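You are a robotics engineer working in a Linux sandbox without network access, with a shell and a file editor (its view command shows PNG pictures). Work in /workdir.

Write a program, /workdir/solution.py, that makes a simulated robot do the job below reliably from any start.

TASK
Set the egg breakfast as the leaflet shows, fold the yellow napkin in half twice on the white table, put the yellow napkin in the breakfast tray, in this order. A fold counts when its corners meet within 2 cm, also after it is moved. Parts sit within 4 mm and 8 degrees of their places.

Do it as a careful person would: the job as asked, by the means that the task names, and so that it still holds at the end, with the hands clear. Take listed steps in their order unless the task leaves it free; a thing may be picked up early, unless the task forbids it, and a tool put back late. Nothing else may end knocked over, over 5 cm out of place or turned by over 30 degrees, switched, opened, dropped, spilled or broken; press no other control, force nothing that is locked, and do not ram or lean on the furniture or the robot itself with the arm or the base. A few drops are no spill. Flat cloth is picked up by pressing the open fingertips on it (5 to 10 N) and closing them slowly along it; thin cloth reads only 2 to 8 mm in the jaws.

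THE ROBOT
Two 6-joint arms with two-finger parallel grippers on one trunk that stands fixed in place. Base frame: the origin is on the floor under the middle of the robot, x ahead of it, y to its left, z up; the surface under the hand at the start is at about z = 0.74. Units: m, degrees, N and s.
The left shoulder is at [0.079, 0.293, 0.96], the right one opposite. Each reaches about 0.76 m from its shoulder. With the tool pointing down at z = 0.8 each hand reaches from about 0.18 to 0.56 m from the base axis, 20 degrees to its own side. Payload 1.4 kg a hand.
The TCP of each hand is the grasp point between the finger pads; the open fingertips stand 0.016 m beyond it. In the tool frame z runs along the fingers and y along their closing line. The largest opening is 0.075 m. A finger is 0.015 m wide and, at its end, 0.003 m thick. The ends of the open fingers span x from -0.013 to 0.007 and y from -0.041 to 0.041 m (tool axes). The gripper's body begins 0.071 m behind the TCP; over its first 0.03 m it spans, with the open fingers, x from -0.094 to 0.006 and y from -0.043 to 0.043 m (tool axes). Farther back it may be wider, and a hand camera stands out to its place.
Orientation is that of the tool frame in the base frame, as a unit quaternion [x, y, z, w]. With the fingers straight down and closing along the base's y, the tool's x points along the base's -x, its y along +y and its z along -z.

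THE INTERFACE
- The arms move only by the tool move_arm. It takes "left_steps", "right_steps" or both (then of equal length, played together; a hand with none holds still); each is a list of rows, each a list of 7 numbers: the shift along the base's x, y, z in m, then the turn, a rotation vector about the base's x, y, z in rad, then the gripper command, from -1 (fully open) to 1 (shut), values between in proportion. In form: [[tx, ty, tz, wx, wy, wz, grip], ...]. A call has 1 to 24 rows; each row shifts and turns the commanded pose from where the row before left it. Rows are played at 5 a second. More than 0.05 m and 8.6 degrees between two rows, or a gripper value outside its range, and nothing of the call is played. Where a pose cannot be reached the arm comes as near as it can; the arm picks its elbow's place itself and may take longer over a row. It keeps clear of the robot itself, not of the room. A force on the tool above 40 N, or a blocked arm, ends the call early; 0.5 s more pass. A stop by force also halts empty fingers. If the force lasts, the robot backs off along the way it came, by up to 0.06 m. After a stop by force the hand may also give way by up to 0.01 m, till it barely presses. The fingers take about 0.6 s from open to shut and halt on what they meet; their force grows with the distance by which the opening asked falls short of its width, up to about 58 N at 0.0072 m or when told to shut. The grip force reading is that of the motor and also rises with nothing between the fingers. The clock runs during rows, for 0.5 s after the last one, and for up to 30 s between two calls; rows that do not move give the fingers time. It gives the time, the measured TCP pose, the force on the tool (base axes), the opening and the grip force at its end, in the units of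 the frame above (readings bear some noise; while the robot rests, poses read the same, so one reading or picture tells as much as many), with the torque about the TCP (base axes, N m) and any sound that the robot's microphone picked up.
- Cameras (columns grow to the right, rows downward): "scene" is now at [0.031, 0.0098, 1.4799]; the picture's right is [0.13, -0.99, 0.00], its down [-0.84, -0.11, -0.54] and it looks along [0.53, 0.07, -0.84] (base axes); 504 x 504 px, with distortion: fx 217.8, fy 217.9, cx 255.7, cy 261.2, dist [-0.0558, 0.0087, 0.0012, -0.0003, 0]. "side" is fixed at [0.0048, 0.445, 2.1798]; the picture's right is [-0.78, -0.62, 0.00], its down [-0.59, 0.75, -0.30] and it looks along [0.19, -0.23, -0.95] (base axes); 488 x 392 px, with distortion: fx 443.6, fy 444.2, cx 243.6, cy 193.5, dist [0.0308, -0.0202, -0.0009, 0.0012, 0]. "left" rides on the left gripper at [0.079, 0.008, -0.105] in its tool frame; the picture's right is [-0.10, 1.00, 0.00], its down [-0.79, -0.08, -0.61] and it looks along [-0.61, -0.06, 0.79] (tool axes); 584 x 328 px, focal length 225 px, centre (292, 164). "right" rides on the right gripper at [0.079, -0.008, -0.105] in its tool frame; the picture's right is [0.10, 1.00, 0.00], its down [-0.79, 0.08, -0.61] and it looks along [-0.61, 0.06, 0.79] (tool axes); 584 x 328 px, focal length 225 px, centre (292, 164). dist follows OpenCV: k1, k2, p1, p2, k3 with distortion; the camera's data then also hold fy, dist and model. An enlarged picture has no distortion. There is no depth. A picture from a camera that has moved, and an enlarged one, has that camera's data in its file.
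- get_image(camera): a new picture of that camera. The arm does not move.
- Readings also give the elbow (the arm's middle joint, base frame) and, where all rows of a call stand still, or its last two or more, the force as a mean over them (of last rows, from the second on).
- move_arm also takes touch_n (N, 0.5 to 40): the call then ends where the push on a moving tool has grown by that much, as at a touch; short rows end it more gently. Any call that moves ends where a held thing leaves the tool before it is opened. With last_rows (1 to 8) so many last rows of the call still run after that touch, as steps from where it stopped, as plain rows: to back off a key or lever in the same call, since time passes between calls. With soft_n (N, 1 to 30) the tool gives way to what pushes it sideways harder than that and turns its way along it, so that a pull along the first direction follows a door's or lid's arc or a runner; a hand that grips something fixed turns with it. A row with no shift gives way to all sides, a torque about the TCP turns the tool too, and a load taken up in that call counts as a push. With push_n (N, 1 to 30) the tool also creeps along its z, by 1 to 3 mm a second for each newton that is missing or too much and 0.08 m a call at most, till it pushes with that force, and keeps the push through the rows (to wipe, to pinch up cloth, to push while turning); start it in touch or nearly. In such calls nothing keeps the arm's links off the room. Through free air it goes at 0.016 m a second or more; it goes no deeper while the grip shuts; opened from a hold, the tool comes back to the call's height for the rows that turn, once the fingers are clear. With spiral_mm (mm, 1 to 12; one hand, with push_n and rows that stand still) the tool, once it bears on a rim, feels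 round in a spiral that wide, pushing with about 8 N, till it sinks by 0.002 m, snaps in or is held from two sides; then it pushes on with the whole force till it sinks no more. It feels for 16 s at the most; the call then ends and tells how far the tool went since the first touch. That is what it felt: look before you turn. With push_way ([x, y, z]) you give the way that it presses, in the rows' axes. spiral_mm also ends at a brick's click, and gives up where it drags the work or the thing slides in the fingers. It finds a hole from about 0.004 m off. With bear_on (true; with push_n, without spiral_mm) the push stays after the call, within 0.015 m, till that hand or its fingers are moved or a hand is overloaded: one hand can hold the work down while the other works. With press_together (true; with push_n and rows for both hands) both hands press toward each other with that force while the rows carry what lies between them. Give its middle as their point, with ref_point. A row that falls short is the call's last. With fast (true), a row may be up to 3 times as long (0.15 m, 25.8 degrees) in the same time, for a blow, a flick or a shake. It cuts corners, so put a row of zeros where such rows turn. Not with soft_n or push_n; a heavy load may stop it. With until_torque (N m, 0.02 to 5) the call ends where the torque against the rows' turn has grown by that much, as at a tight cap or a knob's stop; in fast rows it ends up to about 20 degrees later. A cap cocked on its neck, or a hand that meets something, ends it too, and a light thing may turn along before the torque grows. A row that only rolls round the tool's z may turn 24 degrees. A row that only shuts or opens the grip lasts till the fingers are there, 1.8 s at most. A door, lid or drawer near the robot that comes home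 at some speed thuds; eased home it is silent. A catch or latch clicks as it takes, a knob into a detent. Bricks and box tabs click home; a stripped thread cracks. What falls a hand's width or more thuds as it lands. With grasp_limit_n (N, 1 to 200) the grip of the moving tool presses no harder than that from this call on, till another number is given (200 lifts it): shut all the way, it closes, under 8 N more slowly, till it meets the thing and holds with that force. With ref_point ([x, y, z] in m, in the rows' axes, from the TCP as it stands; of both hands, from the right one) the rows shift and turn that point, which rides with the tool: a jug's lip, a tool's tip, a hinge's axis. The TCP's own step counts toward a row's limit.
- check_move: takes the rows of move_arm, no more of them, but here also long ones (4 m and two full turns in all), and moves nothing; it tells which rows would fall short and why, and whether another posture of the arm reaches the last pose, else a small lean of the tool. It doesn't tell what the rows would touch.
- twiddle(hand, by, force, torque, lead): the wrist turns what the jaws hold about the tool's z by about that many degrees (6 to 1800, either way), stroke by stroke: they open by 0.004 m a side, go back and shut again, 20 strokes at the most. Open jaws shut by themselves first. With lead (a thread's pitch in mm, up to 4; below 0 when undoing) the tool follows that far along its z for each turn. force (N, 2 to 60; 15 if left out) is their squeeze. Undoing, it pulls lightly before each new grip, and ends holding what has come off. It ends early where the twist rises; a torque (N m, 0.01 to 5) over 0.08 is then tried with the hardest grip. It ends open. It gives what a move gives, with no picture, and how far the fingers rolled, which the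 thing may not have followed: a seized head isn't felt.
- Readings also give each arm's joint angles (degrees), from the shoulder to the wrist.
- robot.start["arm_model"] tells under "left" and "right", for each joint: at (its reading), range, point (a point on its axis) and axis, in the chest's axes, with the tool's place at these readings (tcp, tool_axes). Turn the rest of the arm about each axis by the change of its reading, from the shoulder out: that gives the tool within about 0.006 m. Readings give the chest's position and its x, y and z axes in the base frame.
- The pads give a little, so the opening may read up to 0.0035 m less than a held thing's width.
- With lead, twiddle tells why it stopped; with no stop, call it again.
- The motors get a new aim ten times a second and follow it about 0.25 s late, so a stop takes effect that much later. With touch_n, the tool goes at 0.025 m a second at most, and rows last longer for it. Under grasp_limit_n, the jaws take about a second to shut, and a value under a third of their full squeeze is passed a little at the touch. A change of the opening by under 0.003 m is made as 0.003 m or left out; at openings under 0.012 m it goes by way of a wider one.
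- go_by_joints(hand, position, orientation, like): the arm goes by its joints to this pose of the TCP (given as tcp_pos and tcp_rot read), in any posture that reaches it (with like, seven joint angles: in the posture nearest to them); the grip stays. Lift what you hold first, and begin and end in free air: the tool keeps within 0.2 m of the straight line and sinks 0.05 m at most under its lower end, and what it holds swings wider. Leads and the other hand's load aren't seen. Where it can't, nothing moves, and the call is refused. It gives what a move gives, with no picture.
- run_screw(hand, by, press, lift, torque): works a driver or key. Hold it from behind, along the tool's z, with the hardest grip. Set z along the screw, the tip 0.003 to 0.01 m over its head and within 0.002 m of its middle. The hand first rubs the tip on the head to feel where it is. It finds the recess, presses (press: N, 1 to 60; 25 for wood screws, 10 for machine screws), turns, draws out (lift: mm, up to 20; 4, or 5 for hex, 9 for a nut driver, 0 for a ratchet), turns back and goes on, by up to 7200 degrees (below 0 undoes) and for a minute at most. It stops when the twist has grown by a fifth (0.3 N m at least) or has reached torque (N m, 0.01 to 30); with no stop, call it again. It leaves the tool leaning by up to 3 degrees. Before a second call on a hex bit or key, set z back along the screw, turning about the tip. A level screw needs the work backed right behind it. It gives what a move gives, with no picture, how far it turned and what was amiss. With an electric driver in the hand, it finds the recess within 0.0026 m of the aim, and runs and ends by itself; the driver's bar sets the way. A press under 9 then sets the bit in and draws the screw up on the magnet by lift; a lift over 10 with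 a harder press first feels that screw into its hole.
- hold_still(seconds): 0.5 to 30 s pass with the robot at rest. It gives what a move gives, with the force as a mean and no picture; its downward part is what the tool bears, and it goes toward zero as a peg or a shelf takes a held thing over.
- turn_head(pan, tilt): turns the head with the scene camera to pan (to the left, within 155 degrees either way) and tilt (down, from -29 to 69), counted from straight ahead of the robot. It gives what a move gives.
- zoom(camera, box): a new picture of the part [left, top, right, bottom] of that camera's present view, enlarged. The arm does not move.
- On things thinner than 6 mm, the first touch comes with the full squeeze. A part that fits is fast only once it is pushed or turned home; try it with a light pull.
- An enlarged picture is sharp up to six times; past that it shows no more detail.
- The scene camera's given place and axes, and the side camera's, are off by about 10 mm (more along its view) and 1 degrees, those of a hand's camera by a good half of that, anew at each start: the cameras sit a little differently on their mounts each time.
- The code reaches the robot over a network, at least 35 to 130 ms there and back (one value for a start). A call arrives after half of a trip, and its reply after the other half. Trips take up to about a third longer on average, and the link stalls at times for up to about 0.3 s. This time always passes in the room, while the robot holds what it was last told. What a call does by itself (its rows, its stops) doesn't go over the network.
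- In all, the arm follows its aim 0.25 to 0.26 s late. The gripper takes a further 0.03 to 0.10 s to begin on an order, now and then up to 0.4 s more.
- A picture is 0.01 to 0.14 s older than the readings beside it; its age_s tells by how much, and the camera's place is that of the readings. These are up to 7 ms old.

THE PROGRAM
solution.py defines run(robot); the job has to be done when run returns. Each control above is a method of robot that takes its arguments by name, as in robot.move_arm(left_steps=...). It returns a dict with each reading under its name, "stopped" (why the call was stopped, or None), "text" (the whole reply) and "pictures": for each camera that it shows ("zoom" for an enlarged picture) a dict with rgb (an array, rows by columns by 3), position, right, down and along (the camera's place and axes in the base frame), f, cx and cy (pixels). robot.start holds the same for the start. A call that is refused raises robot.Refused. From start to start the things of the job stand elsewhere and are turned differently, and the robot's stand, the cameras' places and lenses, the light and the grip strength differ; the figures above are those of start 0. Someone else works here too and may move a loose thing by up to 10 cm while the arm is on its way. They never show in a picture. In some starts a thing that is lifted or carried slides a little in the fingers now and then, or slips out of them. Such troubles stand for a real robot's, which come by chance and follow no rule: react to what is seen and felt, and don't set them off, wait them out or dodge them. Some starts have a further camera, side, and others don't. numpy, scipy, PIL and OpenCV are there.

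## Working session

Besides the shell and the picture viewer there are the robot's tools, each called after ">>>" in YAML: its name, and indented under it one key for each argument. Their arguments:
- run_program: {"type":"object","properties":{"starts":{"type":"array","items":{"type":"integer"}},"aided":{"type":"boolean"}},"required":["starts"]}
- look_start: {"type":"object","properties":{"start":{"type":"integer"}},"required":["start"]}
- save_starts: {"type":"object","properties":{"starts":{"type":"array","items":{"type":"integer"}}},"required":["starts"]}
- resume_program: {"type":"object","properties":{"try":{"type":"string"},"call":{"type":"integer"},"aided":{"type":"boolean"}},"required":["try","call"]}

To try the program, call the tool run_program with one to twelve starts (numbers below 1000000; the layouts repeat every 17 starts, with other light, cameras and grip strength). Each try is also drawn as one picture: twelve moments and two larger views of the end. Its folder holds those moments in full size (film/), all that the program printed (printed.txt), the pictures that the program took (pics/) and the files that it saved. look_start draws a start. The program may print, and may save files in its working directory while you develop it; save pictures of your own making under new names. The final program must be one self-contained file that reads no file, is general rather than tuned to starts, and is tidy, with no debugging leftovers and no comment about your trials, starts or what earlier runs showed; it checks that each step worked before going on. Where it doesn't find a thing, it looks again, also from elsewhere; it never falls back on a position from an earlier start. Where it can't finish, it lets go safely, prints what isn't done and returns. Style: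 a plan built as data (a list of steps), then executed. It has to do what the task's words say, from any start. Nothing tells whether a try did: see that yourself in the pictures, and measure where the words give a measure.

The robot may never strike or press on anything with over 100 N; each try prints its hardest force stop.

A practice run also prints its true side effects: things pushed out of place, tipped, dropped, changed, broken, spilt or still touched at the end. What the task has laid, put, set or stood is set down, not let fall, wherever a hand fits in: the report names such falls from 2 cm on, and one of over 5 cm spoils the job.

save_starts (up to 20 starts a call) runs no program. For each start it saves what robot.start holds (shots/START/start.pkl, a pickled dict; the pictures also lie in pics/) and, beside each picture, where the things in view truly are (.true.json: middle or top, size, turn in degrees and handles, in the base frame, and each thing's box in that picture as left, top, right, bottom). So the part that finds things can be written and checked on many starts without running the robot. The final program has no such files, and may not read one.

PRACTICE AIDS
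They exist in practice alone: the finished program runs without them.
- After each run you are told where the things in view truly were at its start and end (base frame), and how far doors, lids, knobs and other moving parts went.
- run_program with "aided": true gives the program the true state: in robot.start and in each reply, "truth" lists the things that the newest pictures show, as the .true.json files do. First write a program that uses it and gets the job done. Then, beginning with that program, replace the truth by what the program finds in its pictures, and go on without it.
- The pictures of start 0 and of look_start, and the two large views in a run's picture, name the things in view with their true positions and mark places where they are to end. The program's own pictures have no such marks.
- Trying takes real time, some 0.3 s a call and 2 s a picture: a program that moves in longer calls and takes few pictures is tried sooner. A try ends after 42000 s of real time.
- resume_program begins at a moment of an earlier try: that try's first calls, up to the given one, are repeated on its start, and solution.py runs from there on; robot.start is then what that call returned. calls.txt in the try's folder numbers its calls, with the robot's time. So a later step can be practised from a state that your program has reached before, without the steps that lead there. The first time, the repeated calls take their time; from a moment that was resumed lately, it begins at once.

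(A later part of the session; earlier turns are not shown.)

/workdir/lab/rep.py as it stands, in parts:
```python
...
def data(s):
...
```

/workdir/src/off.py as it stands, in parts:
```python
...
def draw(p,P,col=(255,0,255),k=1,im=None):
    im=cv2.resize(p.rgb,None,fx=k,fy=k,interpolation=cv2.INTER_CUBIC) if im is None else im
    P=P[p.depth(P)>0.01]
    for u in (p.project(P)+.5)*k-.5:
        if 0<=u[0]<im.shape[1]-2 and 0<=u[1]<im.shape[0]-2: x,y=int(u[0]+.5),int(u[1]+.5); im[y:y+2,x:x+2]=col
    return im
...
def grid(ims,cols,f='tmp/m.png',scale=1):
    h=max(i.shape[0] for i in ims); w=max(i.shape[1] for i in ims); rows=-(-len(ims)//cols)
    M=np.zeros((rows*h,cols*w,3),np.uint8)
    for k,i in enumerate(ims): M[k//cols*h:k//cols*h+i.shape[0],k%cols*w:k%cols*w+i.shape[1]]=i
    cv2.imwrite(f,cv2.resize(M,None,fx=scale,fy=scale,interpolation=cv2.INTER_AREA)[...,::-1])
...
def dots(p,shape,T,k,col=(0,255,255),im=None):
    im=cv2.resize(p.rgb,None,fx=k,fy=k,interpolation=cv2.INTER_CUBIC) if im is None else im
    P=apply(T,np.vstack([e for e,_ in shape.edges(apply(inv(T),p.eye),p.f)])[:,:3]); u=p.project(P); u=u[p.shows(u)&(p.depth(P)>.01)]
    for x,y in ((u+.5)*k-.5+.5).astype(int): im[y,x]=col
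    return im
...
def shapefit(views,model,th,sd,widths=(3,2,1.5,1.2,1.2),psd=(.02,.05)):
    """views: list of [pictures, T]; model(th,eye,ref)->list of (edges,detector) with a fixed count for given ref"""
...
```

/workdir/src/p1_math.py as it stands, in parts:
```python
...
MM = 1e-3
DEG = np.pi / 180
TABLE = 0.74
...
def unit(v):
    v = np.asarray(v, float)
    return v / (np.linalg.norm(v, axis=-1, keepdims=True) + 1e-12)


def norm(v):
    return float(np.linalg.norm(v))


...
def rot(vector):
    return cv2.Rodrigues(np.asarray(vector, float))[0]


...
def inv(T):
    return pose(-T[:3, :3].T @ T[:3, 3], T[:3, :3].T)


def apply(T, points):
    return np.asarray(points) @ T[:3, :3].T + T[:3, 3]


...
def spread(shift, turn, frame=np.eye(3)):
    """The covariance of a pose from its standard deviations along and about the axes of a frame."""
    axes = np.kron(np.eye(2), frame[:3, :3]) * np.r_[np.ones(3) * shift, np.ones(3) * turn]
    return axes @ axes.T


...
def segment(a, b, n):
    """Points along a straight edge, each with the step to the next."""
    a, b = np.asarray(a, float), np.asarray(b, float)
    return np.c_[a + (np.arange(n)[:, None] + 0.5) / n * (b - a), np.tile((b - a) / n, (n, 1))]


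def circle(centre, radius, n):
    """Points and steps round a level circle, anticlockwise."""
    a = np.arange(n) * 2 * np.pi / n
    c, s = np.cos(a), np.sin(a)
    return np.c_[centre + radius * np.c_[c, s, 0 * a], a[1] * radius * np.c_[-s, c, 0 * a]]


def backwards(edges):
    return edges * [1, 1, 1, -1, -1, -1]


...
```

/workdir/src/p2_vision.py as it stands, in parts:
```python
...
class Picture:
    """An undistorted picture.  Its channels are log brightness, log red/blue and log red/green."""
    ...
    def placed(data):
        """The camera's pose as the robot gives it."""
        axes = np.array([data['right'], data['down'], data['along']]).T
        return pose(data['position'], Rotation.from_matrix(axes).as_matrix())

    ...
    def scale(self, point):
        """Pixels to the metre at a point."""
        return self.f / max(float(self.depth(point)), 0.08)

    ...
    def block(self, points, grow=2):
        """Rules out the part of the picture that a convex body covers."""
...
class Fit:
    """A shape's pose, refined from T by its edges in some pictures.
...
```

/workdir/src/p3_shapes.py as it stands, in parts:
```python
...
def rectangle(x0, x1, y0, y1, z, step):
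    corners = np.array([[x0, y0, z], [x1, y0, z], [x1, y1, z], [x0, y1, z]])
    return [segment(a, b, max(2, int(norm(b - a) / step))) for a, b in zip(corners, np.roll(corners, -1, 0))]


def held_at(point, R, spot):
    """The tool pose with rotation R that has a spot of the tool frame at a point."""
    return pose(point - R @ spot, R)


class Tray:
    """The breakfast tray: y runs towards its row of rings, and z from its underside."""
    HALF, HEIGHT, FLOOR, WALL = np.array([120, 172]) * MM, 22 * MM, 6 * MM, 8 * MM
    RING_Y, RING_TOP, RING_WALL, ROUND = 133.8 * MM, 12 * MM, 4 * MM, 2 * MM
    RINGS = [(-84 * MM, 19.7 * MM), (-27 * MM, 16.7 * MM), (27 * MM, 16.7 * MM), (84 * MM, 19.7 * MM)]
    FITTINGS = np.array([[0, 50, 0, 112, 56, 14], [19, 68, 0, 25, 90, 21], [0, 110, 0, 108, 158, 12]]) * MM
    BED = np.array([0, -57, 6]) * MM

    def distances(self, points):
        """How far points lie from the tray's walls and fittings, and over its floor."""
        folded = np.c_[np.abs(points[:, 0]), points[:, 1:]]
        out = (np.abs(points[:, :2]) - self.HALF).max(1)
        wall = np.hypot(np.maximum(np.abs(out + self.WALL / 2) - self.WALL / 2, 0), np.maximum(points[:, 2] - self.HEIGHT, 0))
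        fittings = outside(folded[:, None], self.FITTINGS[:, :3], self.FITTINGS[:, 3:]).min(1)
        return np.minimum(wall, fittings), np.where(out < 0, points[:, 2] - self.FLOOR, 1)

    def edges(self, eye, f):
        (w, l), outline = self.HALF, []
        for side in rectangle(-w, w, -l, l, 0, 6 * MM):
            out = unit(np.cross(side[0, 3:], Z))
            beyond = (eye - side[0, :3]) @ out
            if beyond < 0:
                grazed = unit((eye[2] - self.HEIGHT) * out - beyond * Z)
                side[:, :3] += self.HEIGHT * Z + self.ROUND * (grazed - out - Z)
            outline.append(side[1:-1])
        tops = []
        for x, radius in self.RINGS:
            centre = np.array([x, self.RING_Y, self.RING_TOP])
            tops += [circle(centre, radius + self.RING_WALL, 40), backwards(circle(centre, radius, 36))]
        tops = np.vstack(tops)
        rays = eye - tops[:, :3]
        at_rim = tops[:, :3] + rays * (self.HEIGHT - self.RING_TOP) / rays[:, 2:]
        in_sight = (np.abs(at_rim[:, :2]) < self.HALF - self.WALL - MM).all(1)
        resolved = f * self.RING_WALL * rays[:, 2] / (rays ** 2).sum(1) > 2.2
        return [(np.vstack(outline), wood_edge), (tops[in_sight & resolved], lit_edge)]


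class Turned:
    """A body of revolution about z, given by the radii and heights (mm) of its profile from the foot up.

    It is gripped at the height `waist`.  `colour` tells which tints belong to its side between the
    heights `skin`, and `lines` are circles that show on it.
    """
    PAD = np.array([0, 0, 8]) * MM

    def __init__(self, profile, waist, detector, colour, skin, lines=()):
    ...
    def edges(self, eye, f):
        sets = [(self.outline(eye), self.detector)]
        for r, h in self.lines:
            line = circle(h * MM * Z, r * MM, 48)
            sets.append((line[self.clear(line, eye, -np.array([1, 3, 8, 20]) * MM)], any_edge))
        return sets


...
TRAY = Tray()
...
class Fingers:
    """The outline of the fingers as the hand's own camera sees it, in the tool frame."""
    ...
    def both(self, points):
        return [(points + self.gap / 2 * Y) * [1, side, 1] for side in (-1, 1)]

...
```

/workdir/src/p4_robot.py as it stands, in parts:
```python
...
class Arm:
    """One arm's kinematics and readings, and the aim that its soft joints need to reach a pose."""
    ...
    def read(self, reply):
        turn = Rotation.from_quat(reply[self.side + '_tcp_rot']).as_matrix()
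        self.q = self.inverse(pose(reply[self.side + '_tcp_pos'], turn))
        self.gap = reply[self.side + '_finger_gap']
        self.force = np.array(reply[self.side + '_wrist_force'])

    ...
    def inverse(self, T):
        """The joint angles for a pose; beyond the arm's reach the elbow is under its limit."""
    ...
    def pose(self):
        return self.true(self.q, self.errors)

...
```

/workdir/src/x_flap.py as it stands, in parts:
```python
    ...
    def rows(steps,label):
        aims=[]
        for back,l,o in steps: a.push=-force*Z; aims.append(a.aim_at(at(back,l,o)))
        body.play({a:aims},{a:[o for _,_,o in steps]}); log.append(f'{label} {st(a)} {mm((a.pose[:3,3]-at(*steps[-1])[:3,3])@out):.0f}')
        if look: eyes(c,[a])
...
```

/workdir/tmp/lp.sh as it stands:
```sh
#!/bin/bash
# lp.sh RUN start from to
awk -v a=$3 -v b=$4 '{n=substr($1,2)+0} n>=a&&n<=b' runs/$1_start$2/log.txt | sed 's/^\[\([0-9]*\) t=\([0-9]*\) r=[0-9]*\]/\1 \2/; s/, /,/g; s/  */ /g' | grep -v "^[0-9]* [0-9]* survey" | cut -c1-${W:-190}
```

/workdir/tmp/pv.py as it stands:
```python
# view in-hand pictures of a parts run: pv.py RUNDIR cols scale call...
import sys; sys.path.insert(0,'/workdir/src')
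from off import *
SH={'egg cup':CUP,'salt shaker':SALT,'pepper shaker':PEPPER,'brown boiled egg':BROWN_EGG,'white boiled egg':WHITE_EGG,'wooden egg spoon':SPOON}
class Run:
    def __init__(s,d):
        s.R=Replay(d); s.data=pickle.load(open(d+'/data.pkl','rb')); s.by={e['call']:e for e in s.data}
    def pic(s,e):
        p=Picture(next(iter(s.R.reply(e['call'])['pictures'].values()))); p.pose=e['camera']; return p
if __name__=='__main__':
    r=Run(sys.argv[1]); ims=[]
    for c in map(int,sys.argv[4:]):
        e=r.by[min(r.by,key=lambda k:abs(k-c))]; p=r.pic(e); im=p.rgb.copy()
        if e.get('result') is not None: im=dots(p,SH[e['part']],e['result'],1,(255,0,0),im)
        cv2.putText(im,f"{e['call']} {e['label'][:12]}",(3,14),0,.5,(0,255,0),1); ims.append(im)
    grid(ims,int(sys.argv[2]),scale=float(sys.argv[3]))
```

```bash
cd /workdir && grep -h "TROUBLE" runs/025_start*/log.txt | sed 's/^\[[^]]*\] //' | sort | uniq -c | sort -rn; grep -n "tray is not" runs/025_start*/log.txt | cut -c1-60; for s in 68 82 70 84; do grep "== wooden" runs/025_start$s/log.txt | head -1; done; tmp/lp.sh 025 84 215 262
```

```text
     11 TROUBLE place the tray is not where it was
      8 TROUBLE place the salt shaker does not go into its place
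      6 TROUBLE pick there is no way to grip the brown boiled egg
      5 TROUBLE place the egg cup does not go into its place
      4 TROUBLE pick there is no way to grip the wooden egg spoon
      4 TROUBLE pick there is no way to grip the salt shaker
      4 TROUBLE pick the egg cup is not where it was seen
      4 TROUBLE pick the brown boiled egg is not where it was seen
      2 TROUBLE place the salt shaker has not stayed where it was put
      2 TROUBLE place the pepper shaker does not go into its place
      2 TROUBLE place the brown boiled egg does not go into its place
      2 TROUBLE pick the egg cup is not where it should be
      2 TROUBLE pick the brown boiled egg is not where it should be
      1 TROUBLE place the wooden egg spoon has not stayed where it was put
      1 TROUBLE place the wooden egg spoon does not go into its place
      1 TROUBLE place the pepper shaker has not stayed where it was put
      1 TROUBLE place the egg cup has not stayed where it was put
      1 TROUBLE place the brown boiled egg does not show in the fingers
      1 TROUBLE place a move was stopped: stopped in row 8 (right hand): the held thing left the tool; the commanded pose is now the measured one
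      1 TROUBLE place a move was stopped: stopped in row 7 (right hand): the held thing left the tool; the commanded pose is now the measured one
      1 TROUBLE place a move was stopped: stopped in row 13 (right hand): the held thing left the tool; the commanded pose is now the measured one
      1 TROUBLE pick the salt shaker is not where it should be
      1 TROUBLE give_up a move was stopped: stopped in row 14 (right hand): the held thing left the tool; the commanded pose is now the measured one
runs/025_start68/log.txt:139:[229 t=393 r=1628] TROUBLE plac
runs/025_start69/log.txt:97:[164 t=272 r=1124] TROUBLE place
runs/025_start72/log.txt:11:[28 t=85 r=389] TROUBLE place th
runs/025_start76/log.txt:12:[30 t=79 r=370] TROUBLE place th
runs/025_start76/log.txt:23:[52 t=133 r=588] TROUBLE place t
runs/025_start76/log.txt:33:[72 t=191 r=825] TROUBLE place t
runs/025_start76/log.txt:166:[295 t=532 r=2050] TROUBLE plac
runs/025_start79/log.txt:23:[46 t=127 r=561] TROUBLE place t
runs/025_start79/log.txt:34:[67 t=183 r=798] TROUBLE place t
runs/025_start83/log.txt:173:[299 t=515 r=2147] TROUBLE plac
runs/025_start84/log.txt:91:[164 t=269 r=1125] TROUBLE place
[215 t=373 r=1552] == wooden egg spoon
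[245 t=472 r=1896] == wooden egg spoon
[247 t=397 r=1941] == wooden egg spoon
[212 t=367 r=1458] == wooden egg spoon
215 373 inspect [0.96] err[2.2,-1.7,-1.5] tilt 0/0 
217 376 follow [0.96] err[3.1,-2.1,-0.8] tilt 0/0 tool[-1.8,-0.2,18.0]
219 378 follow [0.95] err[3.0,-2.1,-0.4] tilt 0/0 tool[1.2,-0.0,12.2]
220 379 picked gap 9.3 tilt 12 q [-31,28,121,21,-11,57] place q [6,62,57,60,-13,98] 
222 384 sight [0.53,0.62] T0.86 err[6.2,-0.8,-3.5] tilt 0/1 off[-0.8,-0.5,24.0] 0.9d held[0.6,0.2,13.5] F[-8.6,-0.9,0.3] true[-5.6,0.0,27.5]
224 386 sight [0.59] T0.85 err[5.2,-0.5,-4.3] tilt 1/1 off[-1.5,1.5,9.2] 1.3d held[1.4,0.4,14.2] F[-2.9,0.1,1.4] true[-6.6,-1.0,13.5]
226 387 sight [0.58] T0.85 err[5.0,-0.3,-4.2] tilt 1/1 off[1.7,0.6,8.3] 1.2d held[1.0,0.5,14.6] F[0.6,1.7,0.1] true[-5.7,2.0,12.5]
228 389 sight [0.71] T0.80 err[5.3,0.1,-3.8] tilt 0/2 off[-3.8,1.3,5.7] 0.3d held[1.1,0.6,14.1] F[9.2,2.9,0.1] true[-6.4,-4.0,9.5]
230 390 sight [0.69] T0.84 err[4.5,-0.5,-3.7] tilt 0/2 off[-3.4,0.2,7.8] 0.2d held[1.1,0.6,13.8] F[-6.1,-1.0,-0.8] true[-4.5,-2.9,11.5]
232 391 sight [0.61] T0.80 err[4.7,0.0,-3.6] tilt 1/3 off[-0.9,0.9,10.9] 0.5d held[0.9,0.6,14.2] F[-7.1,-0.2,0.1] true[-5.6,-1.0,14.5]
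233 393 done lower
234 393 sight [0.73] T0.83 err[4.7,0.5,-3.2] tilt 0/3 off[-1.4,0.9,4.3] 0.3d held[1.0,0.6,13.4] F[0.2,0.2,3.6] true[-5.5,-2.0,7.5]
236 394 sight [0.72] T0.77 err[4.7,-0.3,-2.4] tilt 1/3 off[-4.2,0.9,8.1] 0.2d held[1.1,0.5,13.0] F[-0.8,1.6,-3.8] true[-5.4,-4.0,10.5]
238 395 sight [0.64] T0.80 err[3.7,-0.6,-5.2] tilt 1/3 off[3.6,1.9,13.3] 1.3d held[2.1,0.4,15.1] F[-9.0,-0.9,1.2] true[-5.8,4.0,18.5]
240 396 sight [0.73] T0.83 err[4.6,-0.1,-2.5] tilt 0/4 off[-1.0,0.1,4.0] 0.6d held[0.8,0.6,13.5] F[3.0,0.5,-1.6] true[-4.6,-0.9,6.5]
242 398 sight [0.66] T0.81 err[5.5,0.4,-3.4] tilt 1/4 off[-3.6,-1.9,9.1] 1.0d held[0.4,0.5,14.1] F[5.0,-0.4,-2.3] true[-3.4,-3.9,12.5]
244 399 sight [0.65] T0.82 err[6.1,-0.4,-4.8] tilt 1/5 off[-3.4,0.6,10.7] 1.2d held[-0.1,0.5,14.9] F[-5.0,-0.1,1.8] true[-6.5,-3.0,15.5]
246 400 sight [0.75] T0.77 err[5.9,-0.2,-3.2] tilt 1/6 off[-4.1,-0.3,5.3] 0.2d held[0.1,0.7,14.1] F[-8.5,-0.2,0.9] true[-5.4,-4.0,8.5]
248 402 sight [0.68] T0.81 err[6.0,0.2,-3.8] tilt 1/6 off[0.2,0.6,8.7] 0.5d held[0.1,0.6,14.3] F[-8.9,-0.8,0.6] true[-6.6,-0.0,12.5]
249 403 done lower
250 403 sight [0.73] T0.78 err[6.1,0.2,-3.4] tilt 1/6 off[-0.8,0.6,5.1] 0.5d held[0.1,0.7,13.9] F[7.5,1.6,3.9] true[-6.6,-1.0,8.5]
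252 405 sight [0.65] T0.75 err[6.2,-0.6,-3.6] tilt 1/6 off[-1.6,0.5,14.9] 0.6d held[-0.2,0.6,14.1] F[-2.7,0.3,-3.4] true[-6.6,-1.0,18.5]
254 406 sight [0.73] T0.80 err[6.4,0.2,-4.4] tilt 1/6 off[2.2,1.2,14.1] 0.9d held[-0.4,0.5,14.9] F[-4.0,-0.6,1.5] true[-7.7,1.9,18.5]
256 407 sight [0.75] T0.69 err[5.7,-1.2,-5.7] tilt 1/7 off[-2.2,1.0,7.8] 0.7d held[-0.5,0.6,14.4] F[12.8,0.9,-3.2] true[-6.6,-1.0,13.5]
258 408 sight [0.7] T0.76 err[5.7,0.3,-3.6] tilt 1/8 off[-1.6,0.9,10.9] 0.2d held[-0.6,0.6,14.4] F[-1.1,0.2,0.3] true[-6.5,-2.0,14.5]
260 410 sight [0.75] T0.76 err[6.6,-0.4,-4.3] tilt 1/8 off[-2.5,1.0,7.2] 0.5d held[-0.6,0.6,14.5] F[-8.0,-0.2,0.4] true[-7.5,-2.1,11.5]
262 411 sight [0.75] T0.79 err[5.9,0.0,-4.0] tilt 1/8 off[-0.9,0.7,8.5] 0.6d held[-0.8,0.6,14.5] F[-7.2,0.3,1.3] true[-6.6,-1.0,12.5]
```

```bash
cd /workdir && python3 tmp/pv.py runs/025_start84 3 1 215 219 222 226 234 250 && cp tmp/m.png tmp/m1.png && python3 - <<'P'
import sys; sys.path.insert(0,'tmp'); sys.path.insert(0,'src')
from pv import *
ims=[]
for s,c in ((68,229),(69,164),(72,28),(76,30),(79,46),(84,164)):
    r=Run(f'runs/025_start{s}'); e=r.by[c]; p=r.pic(e); im=dots(p,TRAY,e['tray'],1,(0,255,0)); cv2.putText(im,f"{s}:{c}",(3,14),0,.5,(0,255,0),1); ims.append(im)
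grid(ims,3)
P
```

```text
(no output)
```

View /workdir/tmp/m1.png

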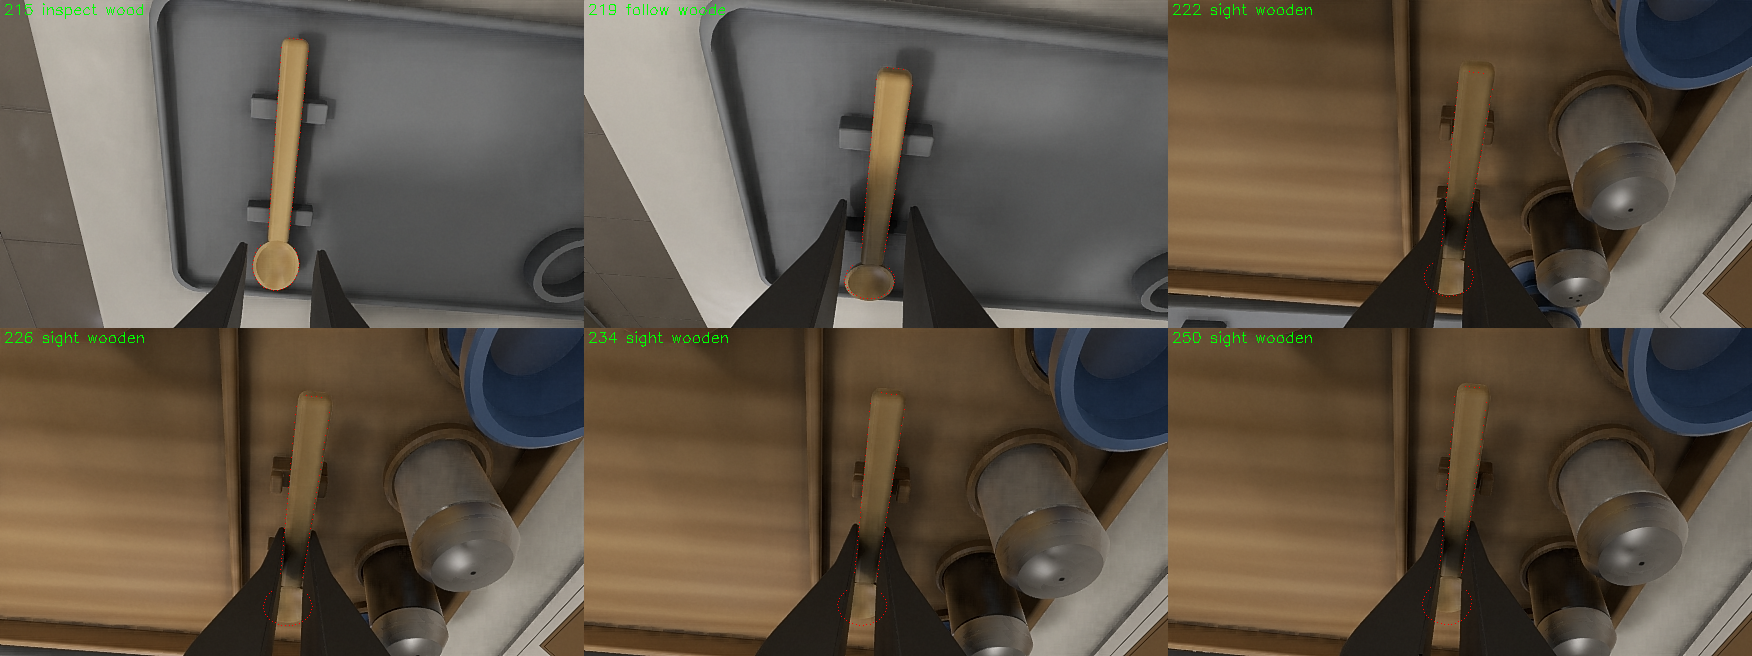

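View /workdir/tmp/m.png

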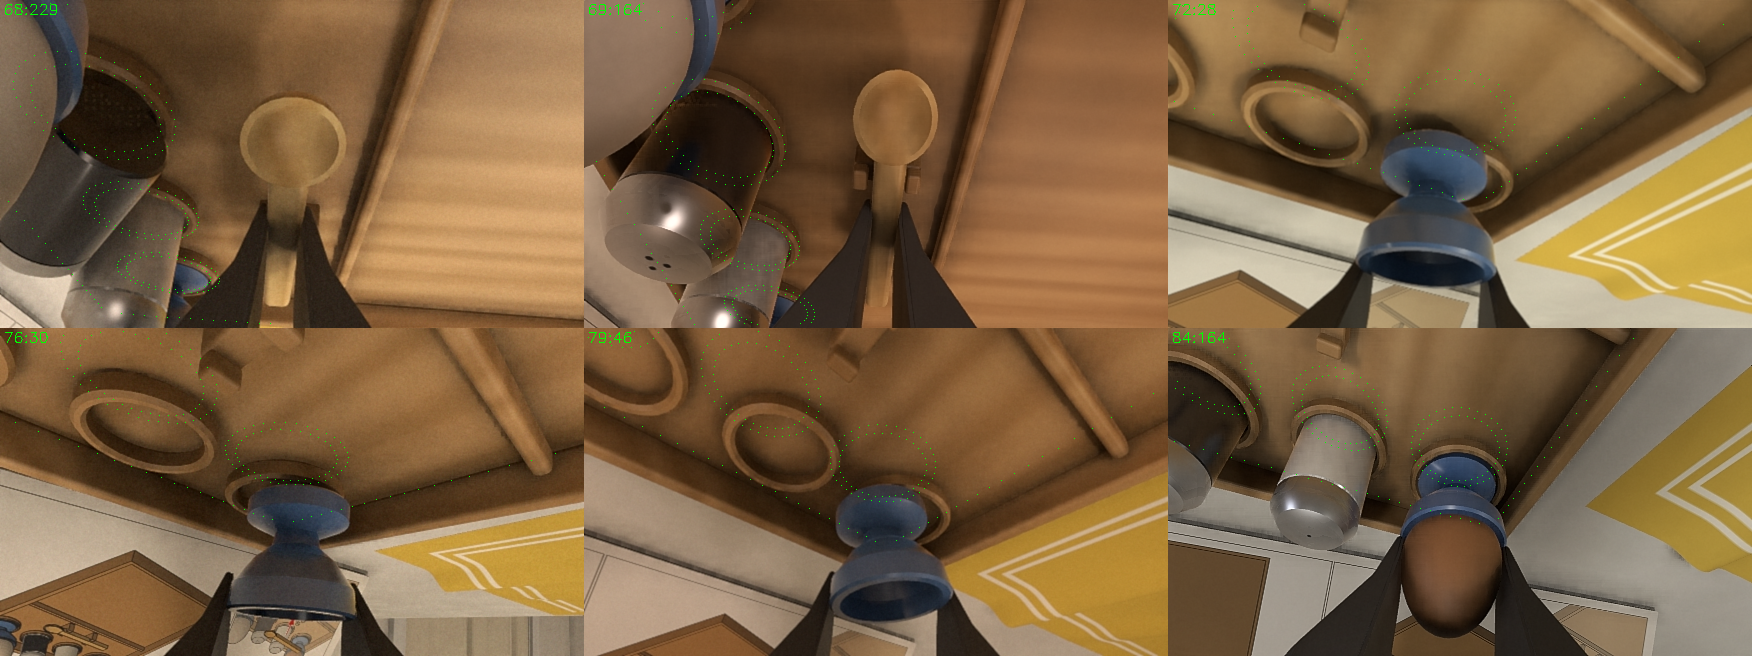

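```bash
cd /workdir && cat > tmp/tg.py <<'P'
import sys; sys.path.insert(0,'tmp'); sys.path.insert(0,'src')
from pv import *
def corrected(r,e):
    p=r.pic(e); k=r.data.index(e) if False else [i for i,x in enumerate(r.data) if x is e][0]
    C=e['result']@inv(e['tool']@e['load']); p.pose=C@p.pose; return p,r.data[k+1]['tray']
if __name__=='__main__':
    ims=[]
    for s,c in ((68,0),(82,0),(81,0),(70,0)):
        r=Run(f'runs/025_start{s}'); es=[e for e in r.data if e['label'].startswith('sight egg') and e.get('load') is not None]
        es=[es[0],[e for e in r.data if e['label'].startswith('sight salt')][0]]
        for e in es:
            p,T=corrected(r,e); im=(255*(cv2.resize(p.rgb,None,fx=1.5,fy=1.5,interpolation=cv2.INTER_CUBIC)/255.)**.7).astype(np.uint8)
            E=np.vstack(rectangle(-.112,.112,-.164,.164,.006,.004)+rectangle(-.112,.112,-.164,.164,.022,.004)+rectangle(-.112,.112,.05,.056,.014,.004)+rectangle(.019,.025,.068,.09,.021,.002)+rectangle(-.025,-.019,.068,.09,.021,.002))
            im=draw(p,apply(T,E[:,:3]),(0,255,0),1.5,im); ims.append(im)
    grid(ims[:6],2)
P
python3 tmp/tg.py
```

```text
(no output)
```

View /workdir/tmp/m.png

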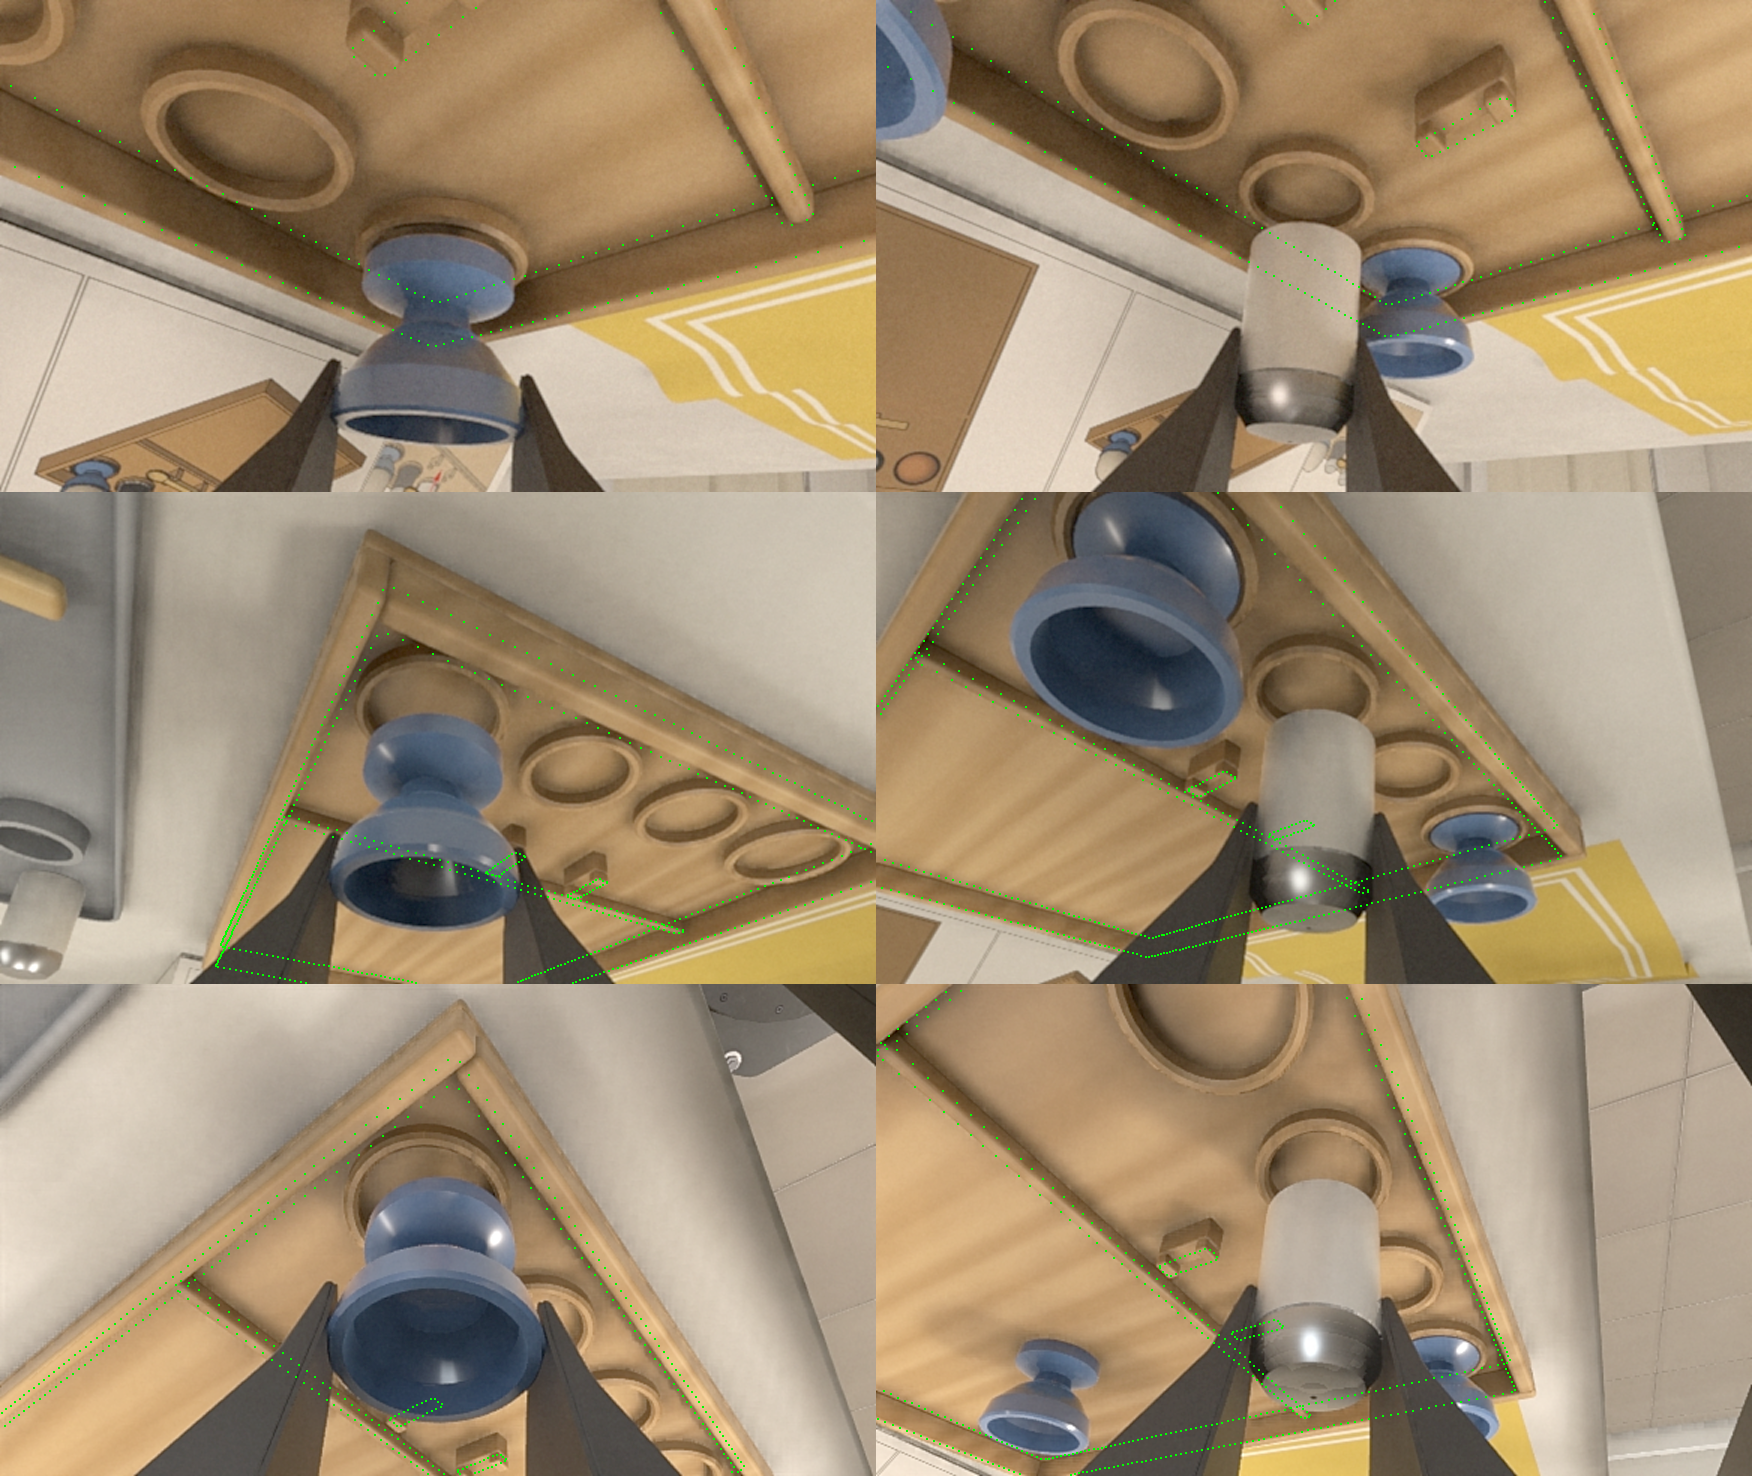

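```bash
cd /workdir && python3 - <<'P'
s=open('src/p3_shapes.py').read()
old=s[s.index("        tops = []\n        for x, radius in self.RINGS:"):s.index("class Turned:")]
new='''        tops, feet = [], rectangle(-w + self.WALL, w - self.WALL, -l + self.WALL, l - self.WALL, self.FLOOR, 3 * MM)
        for x, radius in self.RINGS:
            centre = np.array([x, self.RING_Y, self.RING_TOP])
            tops += [circle(centre, radius + self.RING_WALL, 40), backwards(circle(centre, radius, 36))]
        for x0, x1, y0, y1 in self.BLOCKS:
            feet += map(backwards, rectangle(x0, x1, y0, y1, self.FLOOR, 3 * MM))
        feet = np.vstack(feet)
        feet = feet[(np.cross(Z, unit(feet[:, 3:])) * unit(eye - feet[:, :3])).sum(1) > 0.2]
        inner = np.vstack(tops + [feet])
        rays = eye - inner[:, :3]
        at_rim = inner[:, :3] + rays * (self.HEIGHT - inner[:, 2:3]) / rays[:, 2:]
        in_sight = (np.abs(at_rim[:, :2]) < self.HALF - self.WALL - MM).all(1)
        resolved = f * self.RING_WALL * rays[:, 2] / (rays ** 2).sum(1) > 2.2
        return [(np.vstack(outline), wood_edge), (inner[in_sight & resolved], lit_edge)]


'''
s=s.replace(old,new).replace("    BED = np.array([0, -57, 6]) * MM\n","    BLOCKS = np.array([[-112, 112, 50, 56], [19, 25, 68, 90], [-25, -19, 68, 90]]) * MM\n    BED = np.array([0, -57, 6]) * MM\n")
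open('src/p3_shapes.py','w').write(s)
P
cat > tmp/tf.py <<'P'
import sys; sys.path.insert(0,'tmp'); sys.path.insert(0,'src')
from tg import *
def veiled(p,e,T=None):
    F=Fingers(e['gap']); C=p.pose@inv(e['camera'])
    for part in F.both(F.HULL)+F.both(F.ROOT): p.block(apply(C@e['tool'],part),4*p.f/225)
    return C
def veil_truth(p,e,T):
    Tt=T@inv(pose([*e['truth']['breakfast tray'][0]['centre'][:2],TABLE],T[:3,:3]))
    for n,sh in SH.items():
        for t in e['truth'].get(n,[]):
            U=Tt@held_at(np.array(t['centre']),rot(t['yaw']*DEG*Z)@rot(t['tilt']*DEG*Y),sh.middle); p.block(apply(U,sh.surface),3*MM*p.scale(U[:3,3]))
if __name__=='__main__':
    views=[]
    for s in (68,82,81,70,84,77):
        r=Run(f'runs/025_start{s}'); es=[e for e in r.data if e['label'].startswith('sight') and e.get('load') is not None and e.get('result') is not None]
        for e in es[::len(es)//7]:
            p,T=corrected(r,e); veiled(p,e); veil_truth(p,e,T); f=Fit(TRAY,[p],T,spread(.003,.02),3*MM)
            if f.support>.5: views.append([[p],f.pose])
    print(len(views))
    def model(th,eye,ref):
        def feet(th):
            a,b,d0,d1,x0,x1,y0,y1,z=th*MM
            F=rectangle(-a,a,-b,b,z,1)[:0]
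            def rect(x0,x1,y0,y1,n,m):
                c=np.array([[x0,y0,z],[x1,y0,z],[x1,y1,z],[x0,y1,z]]); return [segment(p,q,k) for p,q,k in zip(c,np.roll(c,-1,0),(n,m,n,m))]
            return np.vstack(rect(-a,a,-b,b,70,100)+[backwards(e) for e in rect(-a,a,d0,d1,70,2)+rect(x0,x1,y0,y1,2,7)+rect(-x1,-x0,y0,y1,2,7)])
        R=feet(ref); rays=eye-R[:,:3]; rim=R[:,:3]+rays*(.022-R[:,2:3])/rays[:,2:]
        ok=((np.cross(Z,unit(R[:,3:]))*unit(rays)).sum(1)>.2)&(np.abs(rim[:,:2])<TRAY.HALF-.009).all(1)&(np.linalg.norm(rays,axis=1)<.3)
        E=TRAY.edges(eye,500); top=E[1][0]; top=top[top[:,2]>.01]
        return [E[0],(top,lit_edge),(feet(th)[ok],lit_edge)]
    shapefit(views,model,[112,164,50,56,19,25,68,90,6],[2]*8+[.3],widths=(3,2,1.5))
P
time python3 tmp/tf.py
```

```text
47
rms px 0.756 
 th [110.62 163.27  49.24  54.85  17.    26.57  67.63  89.74   7.34] 
 sd [0.05 0.06 0.08 0.06 0.05 0.06 0.05 0.08 0.03]
real	0m8.375s
user	0m8.370s
sys	0m0.151s
```

```bash
cd /workdir && sed -i 's/\[2\]\*8+\[.3\]/[2]*8+[.001]/' tmp/tf.py && python3 tmp/tf.py
```

```text
47
rms px 0.782 
 th [112.34 165.25  49.71  53.17  18.07  25.4   68.22  88.56   6.  ] 
 sd [0.03 0.03 0.08 0.05 0.04 0.05 0.05 0.08 0.  ]
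```

```bash
cd /workdir && python3 - <<'P'
s=open('src/p3_shapes.py').read()
s=s.replace("[[-112, 112, 50, 56], [19, 25, 68, 90], [-25, -19, 68, 90]]","[[-111, 111, 49.5, 54.3], [17.6, 26, 68, 89], [-26, -17.6, 68, 89]]")
s=s.replace("rectangle(-w + self.WALL, w - self.WALL, -l + self.WALL, l - self.WALL, self.FLOOR, 3 * MM)","rectangle(-w + self.WALL, w - self.WALL, -l + self.WALL, l - self.WALL, self.SEAM, 3 * MM)")
s=s.replace("rectangle(x0, x1, y0, y1, self.FLOOR, 3 * MM)","rectangle(x0, x1, y0, y1, self.SEAM, 3 * MM)")
s=s.replace("RING_Y, RING_TOP, RING_WALL, ROUND = 133.8 * MM, 12 * MM, 4 * MM, 2 * MM","RING_Y, RING_TOP, RING_WALL, ROUND, SEAM = 133.8 * MM, 12 * MM, 4 * MM, 2 * MM, 6.6 * MM")
open('src/p3_shapes.py','w').write(s)
P
cat > tmp/cal1.py <<'P'
# collect (q, camera in tray frame) for all hand pictures with the tray in view
import sys; sys.path.insert(0,'tmp'); sys.path.insert(0,'src')
from tf import *
out={}
for s in map(int,sys.argv[1:]):
    r=Run(f'runs/025_start{s}'); arm=Arm('right',r.R.start); rows=[]; last=None
    for k,e in enumerate(r.data[:-1]):
        if not e['hand']: continue
        raw=Picture.placed(next(iter(r.R.log[e['call']][2]['pictures'].values()))); q=arm.inverse(raw@inv(arm.mount))
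        if e['label'].startswith('sight') and e.get('load') is not None and e.get('result') is not None:
            if last is not None and np.abs(q-last).max()<1.5*DEG: continue
            p,T=corrected(r,e); w=3*MM
        elif e['label'] in ('','survey'): p=r.pic(e); T=r.data[k+1]['tray']; w=30*MM
        else: continue
        veiled(p,e); veil_truth(p,e,T); f=Fit(TRAY,[p],T,spread(w,w/.2),w)
        if f.support>.45:
            last=q; rows.append(dict(call=e['call'],q=q,cam=inv(f.pose)@p.pose,cov=f.covariance,R=f.pose[:3,:3],piv=f.pivot,truth=e['truth']['breakfast tray'][0],tray=r.data[k+1]['tray'],sup=f.support,label=e['label'],pred=inv(e['tray'])@e['camera'],mount=inv(e['tool'])@e['camera']))
    pickle.dump(dict(rows=rows,base=arm.base,mount=arm.mount),open(f'tmp/cal_{s}.pkl','wb')); print(s,len(rows))
P
(python3 tmp/cal1.py 68 69 70 72 76 77 & python3 tmp/cal1.py 78 79 81 82 83 84; wait)
```

```text
78 51
79 47
81 70
82 47
83 63
84 43
68 43
69 27
70 67
72 36
76 40
77 72
```

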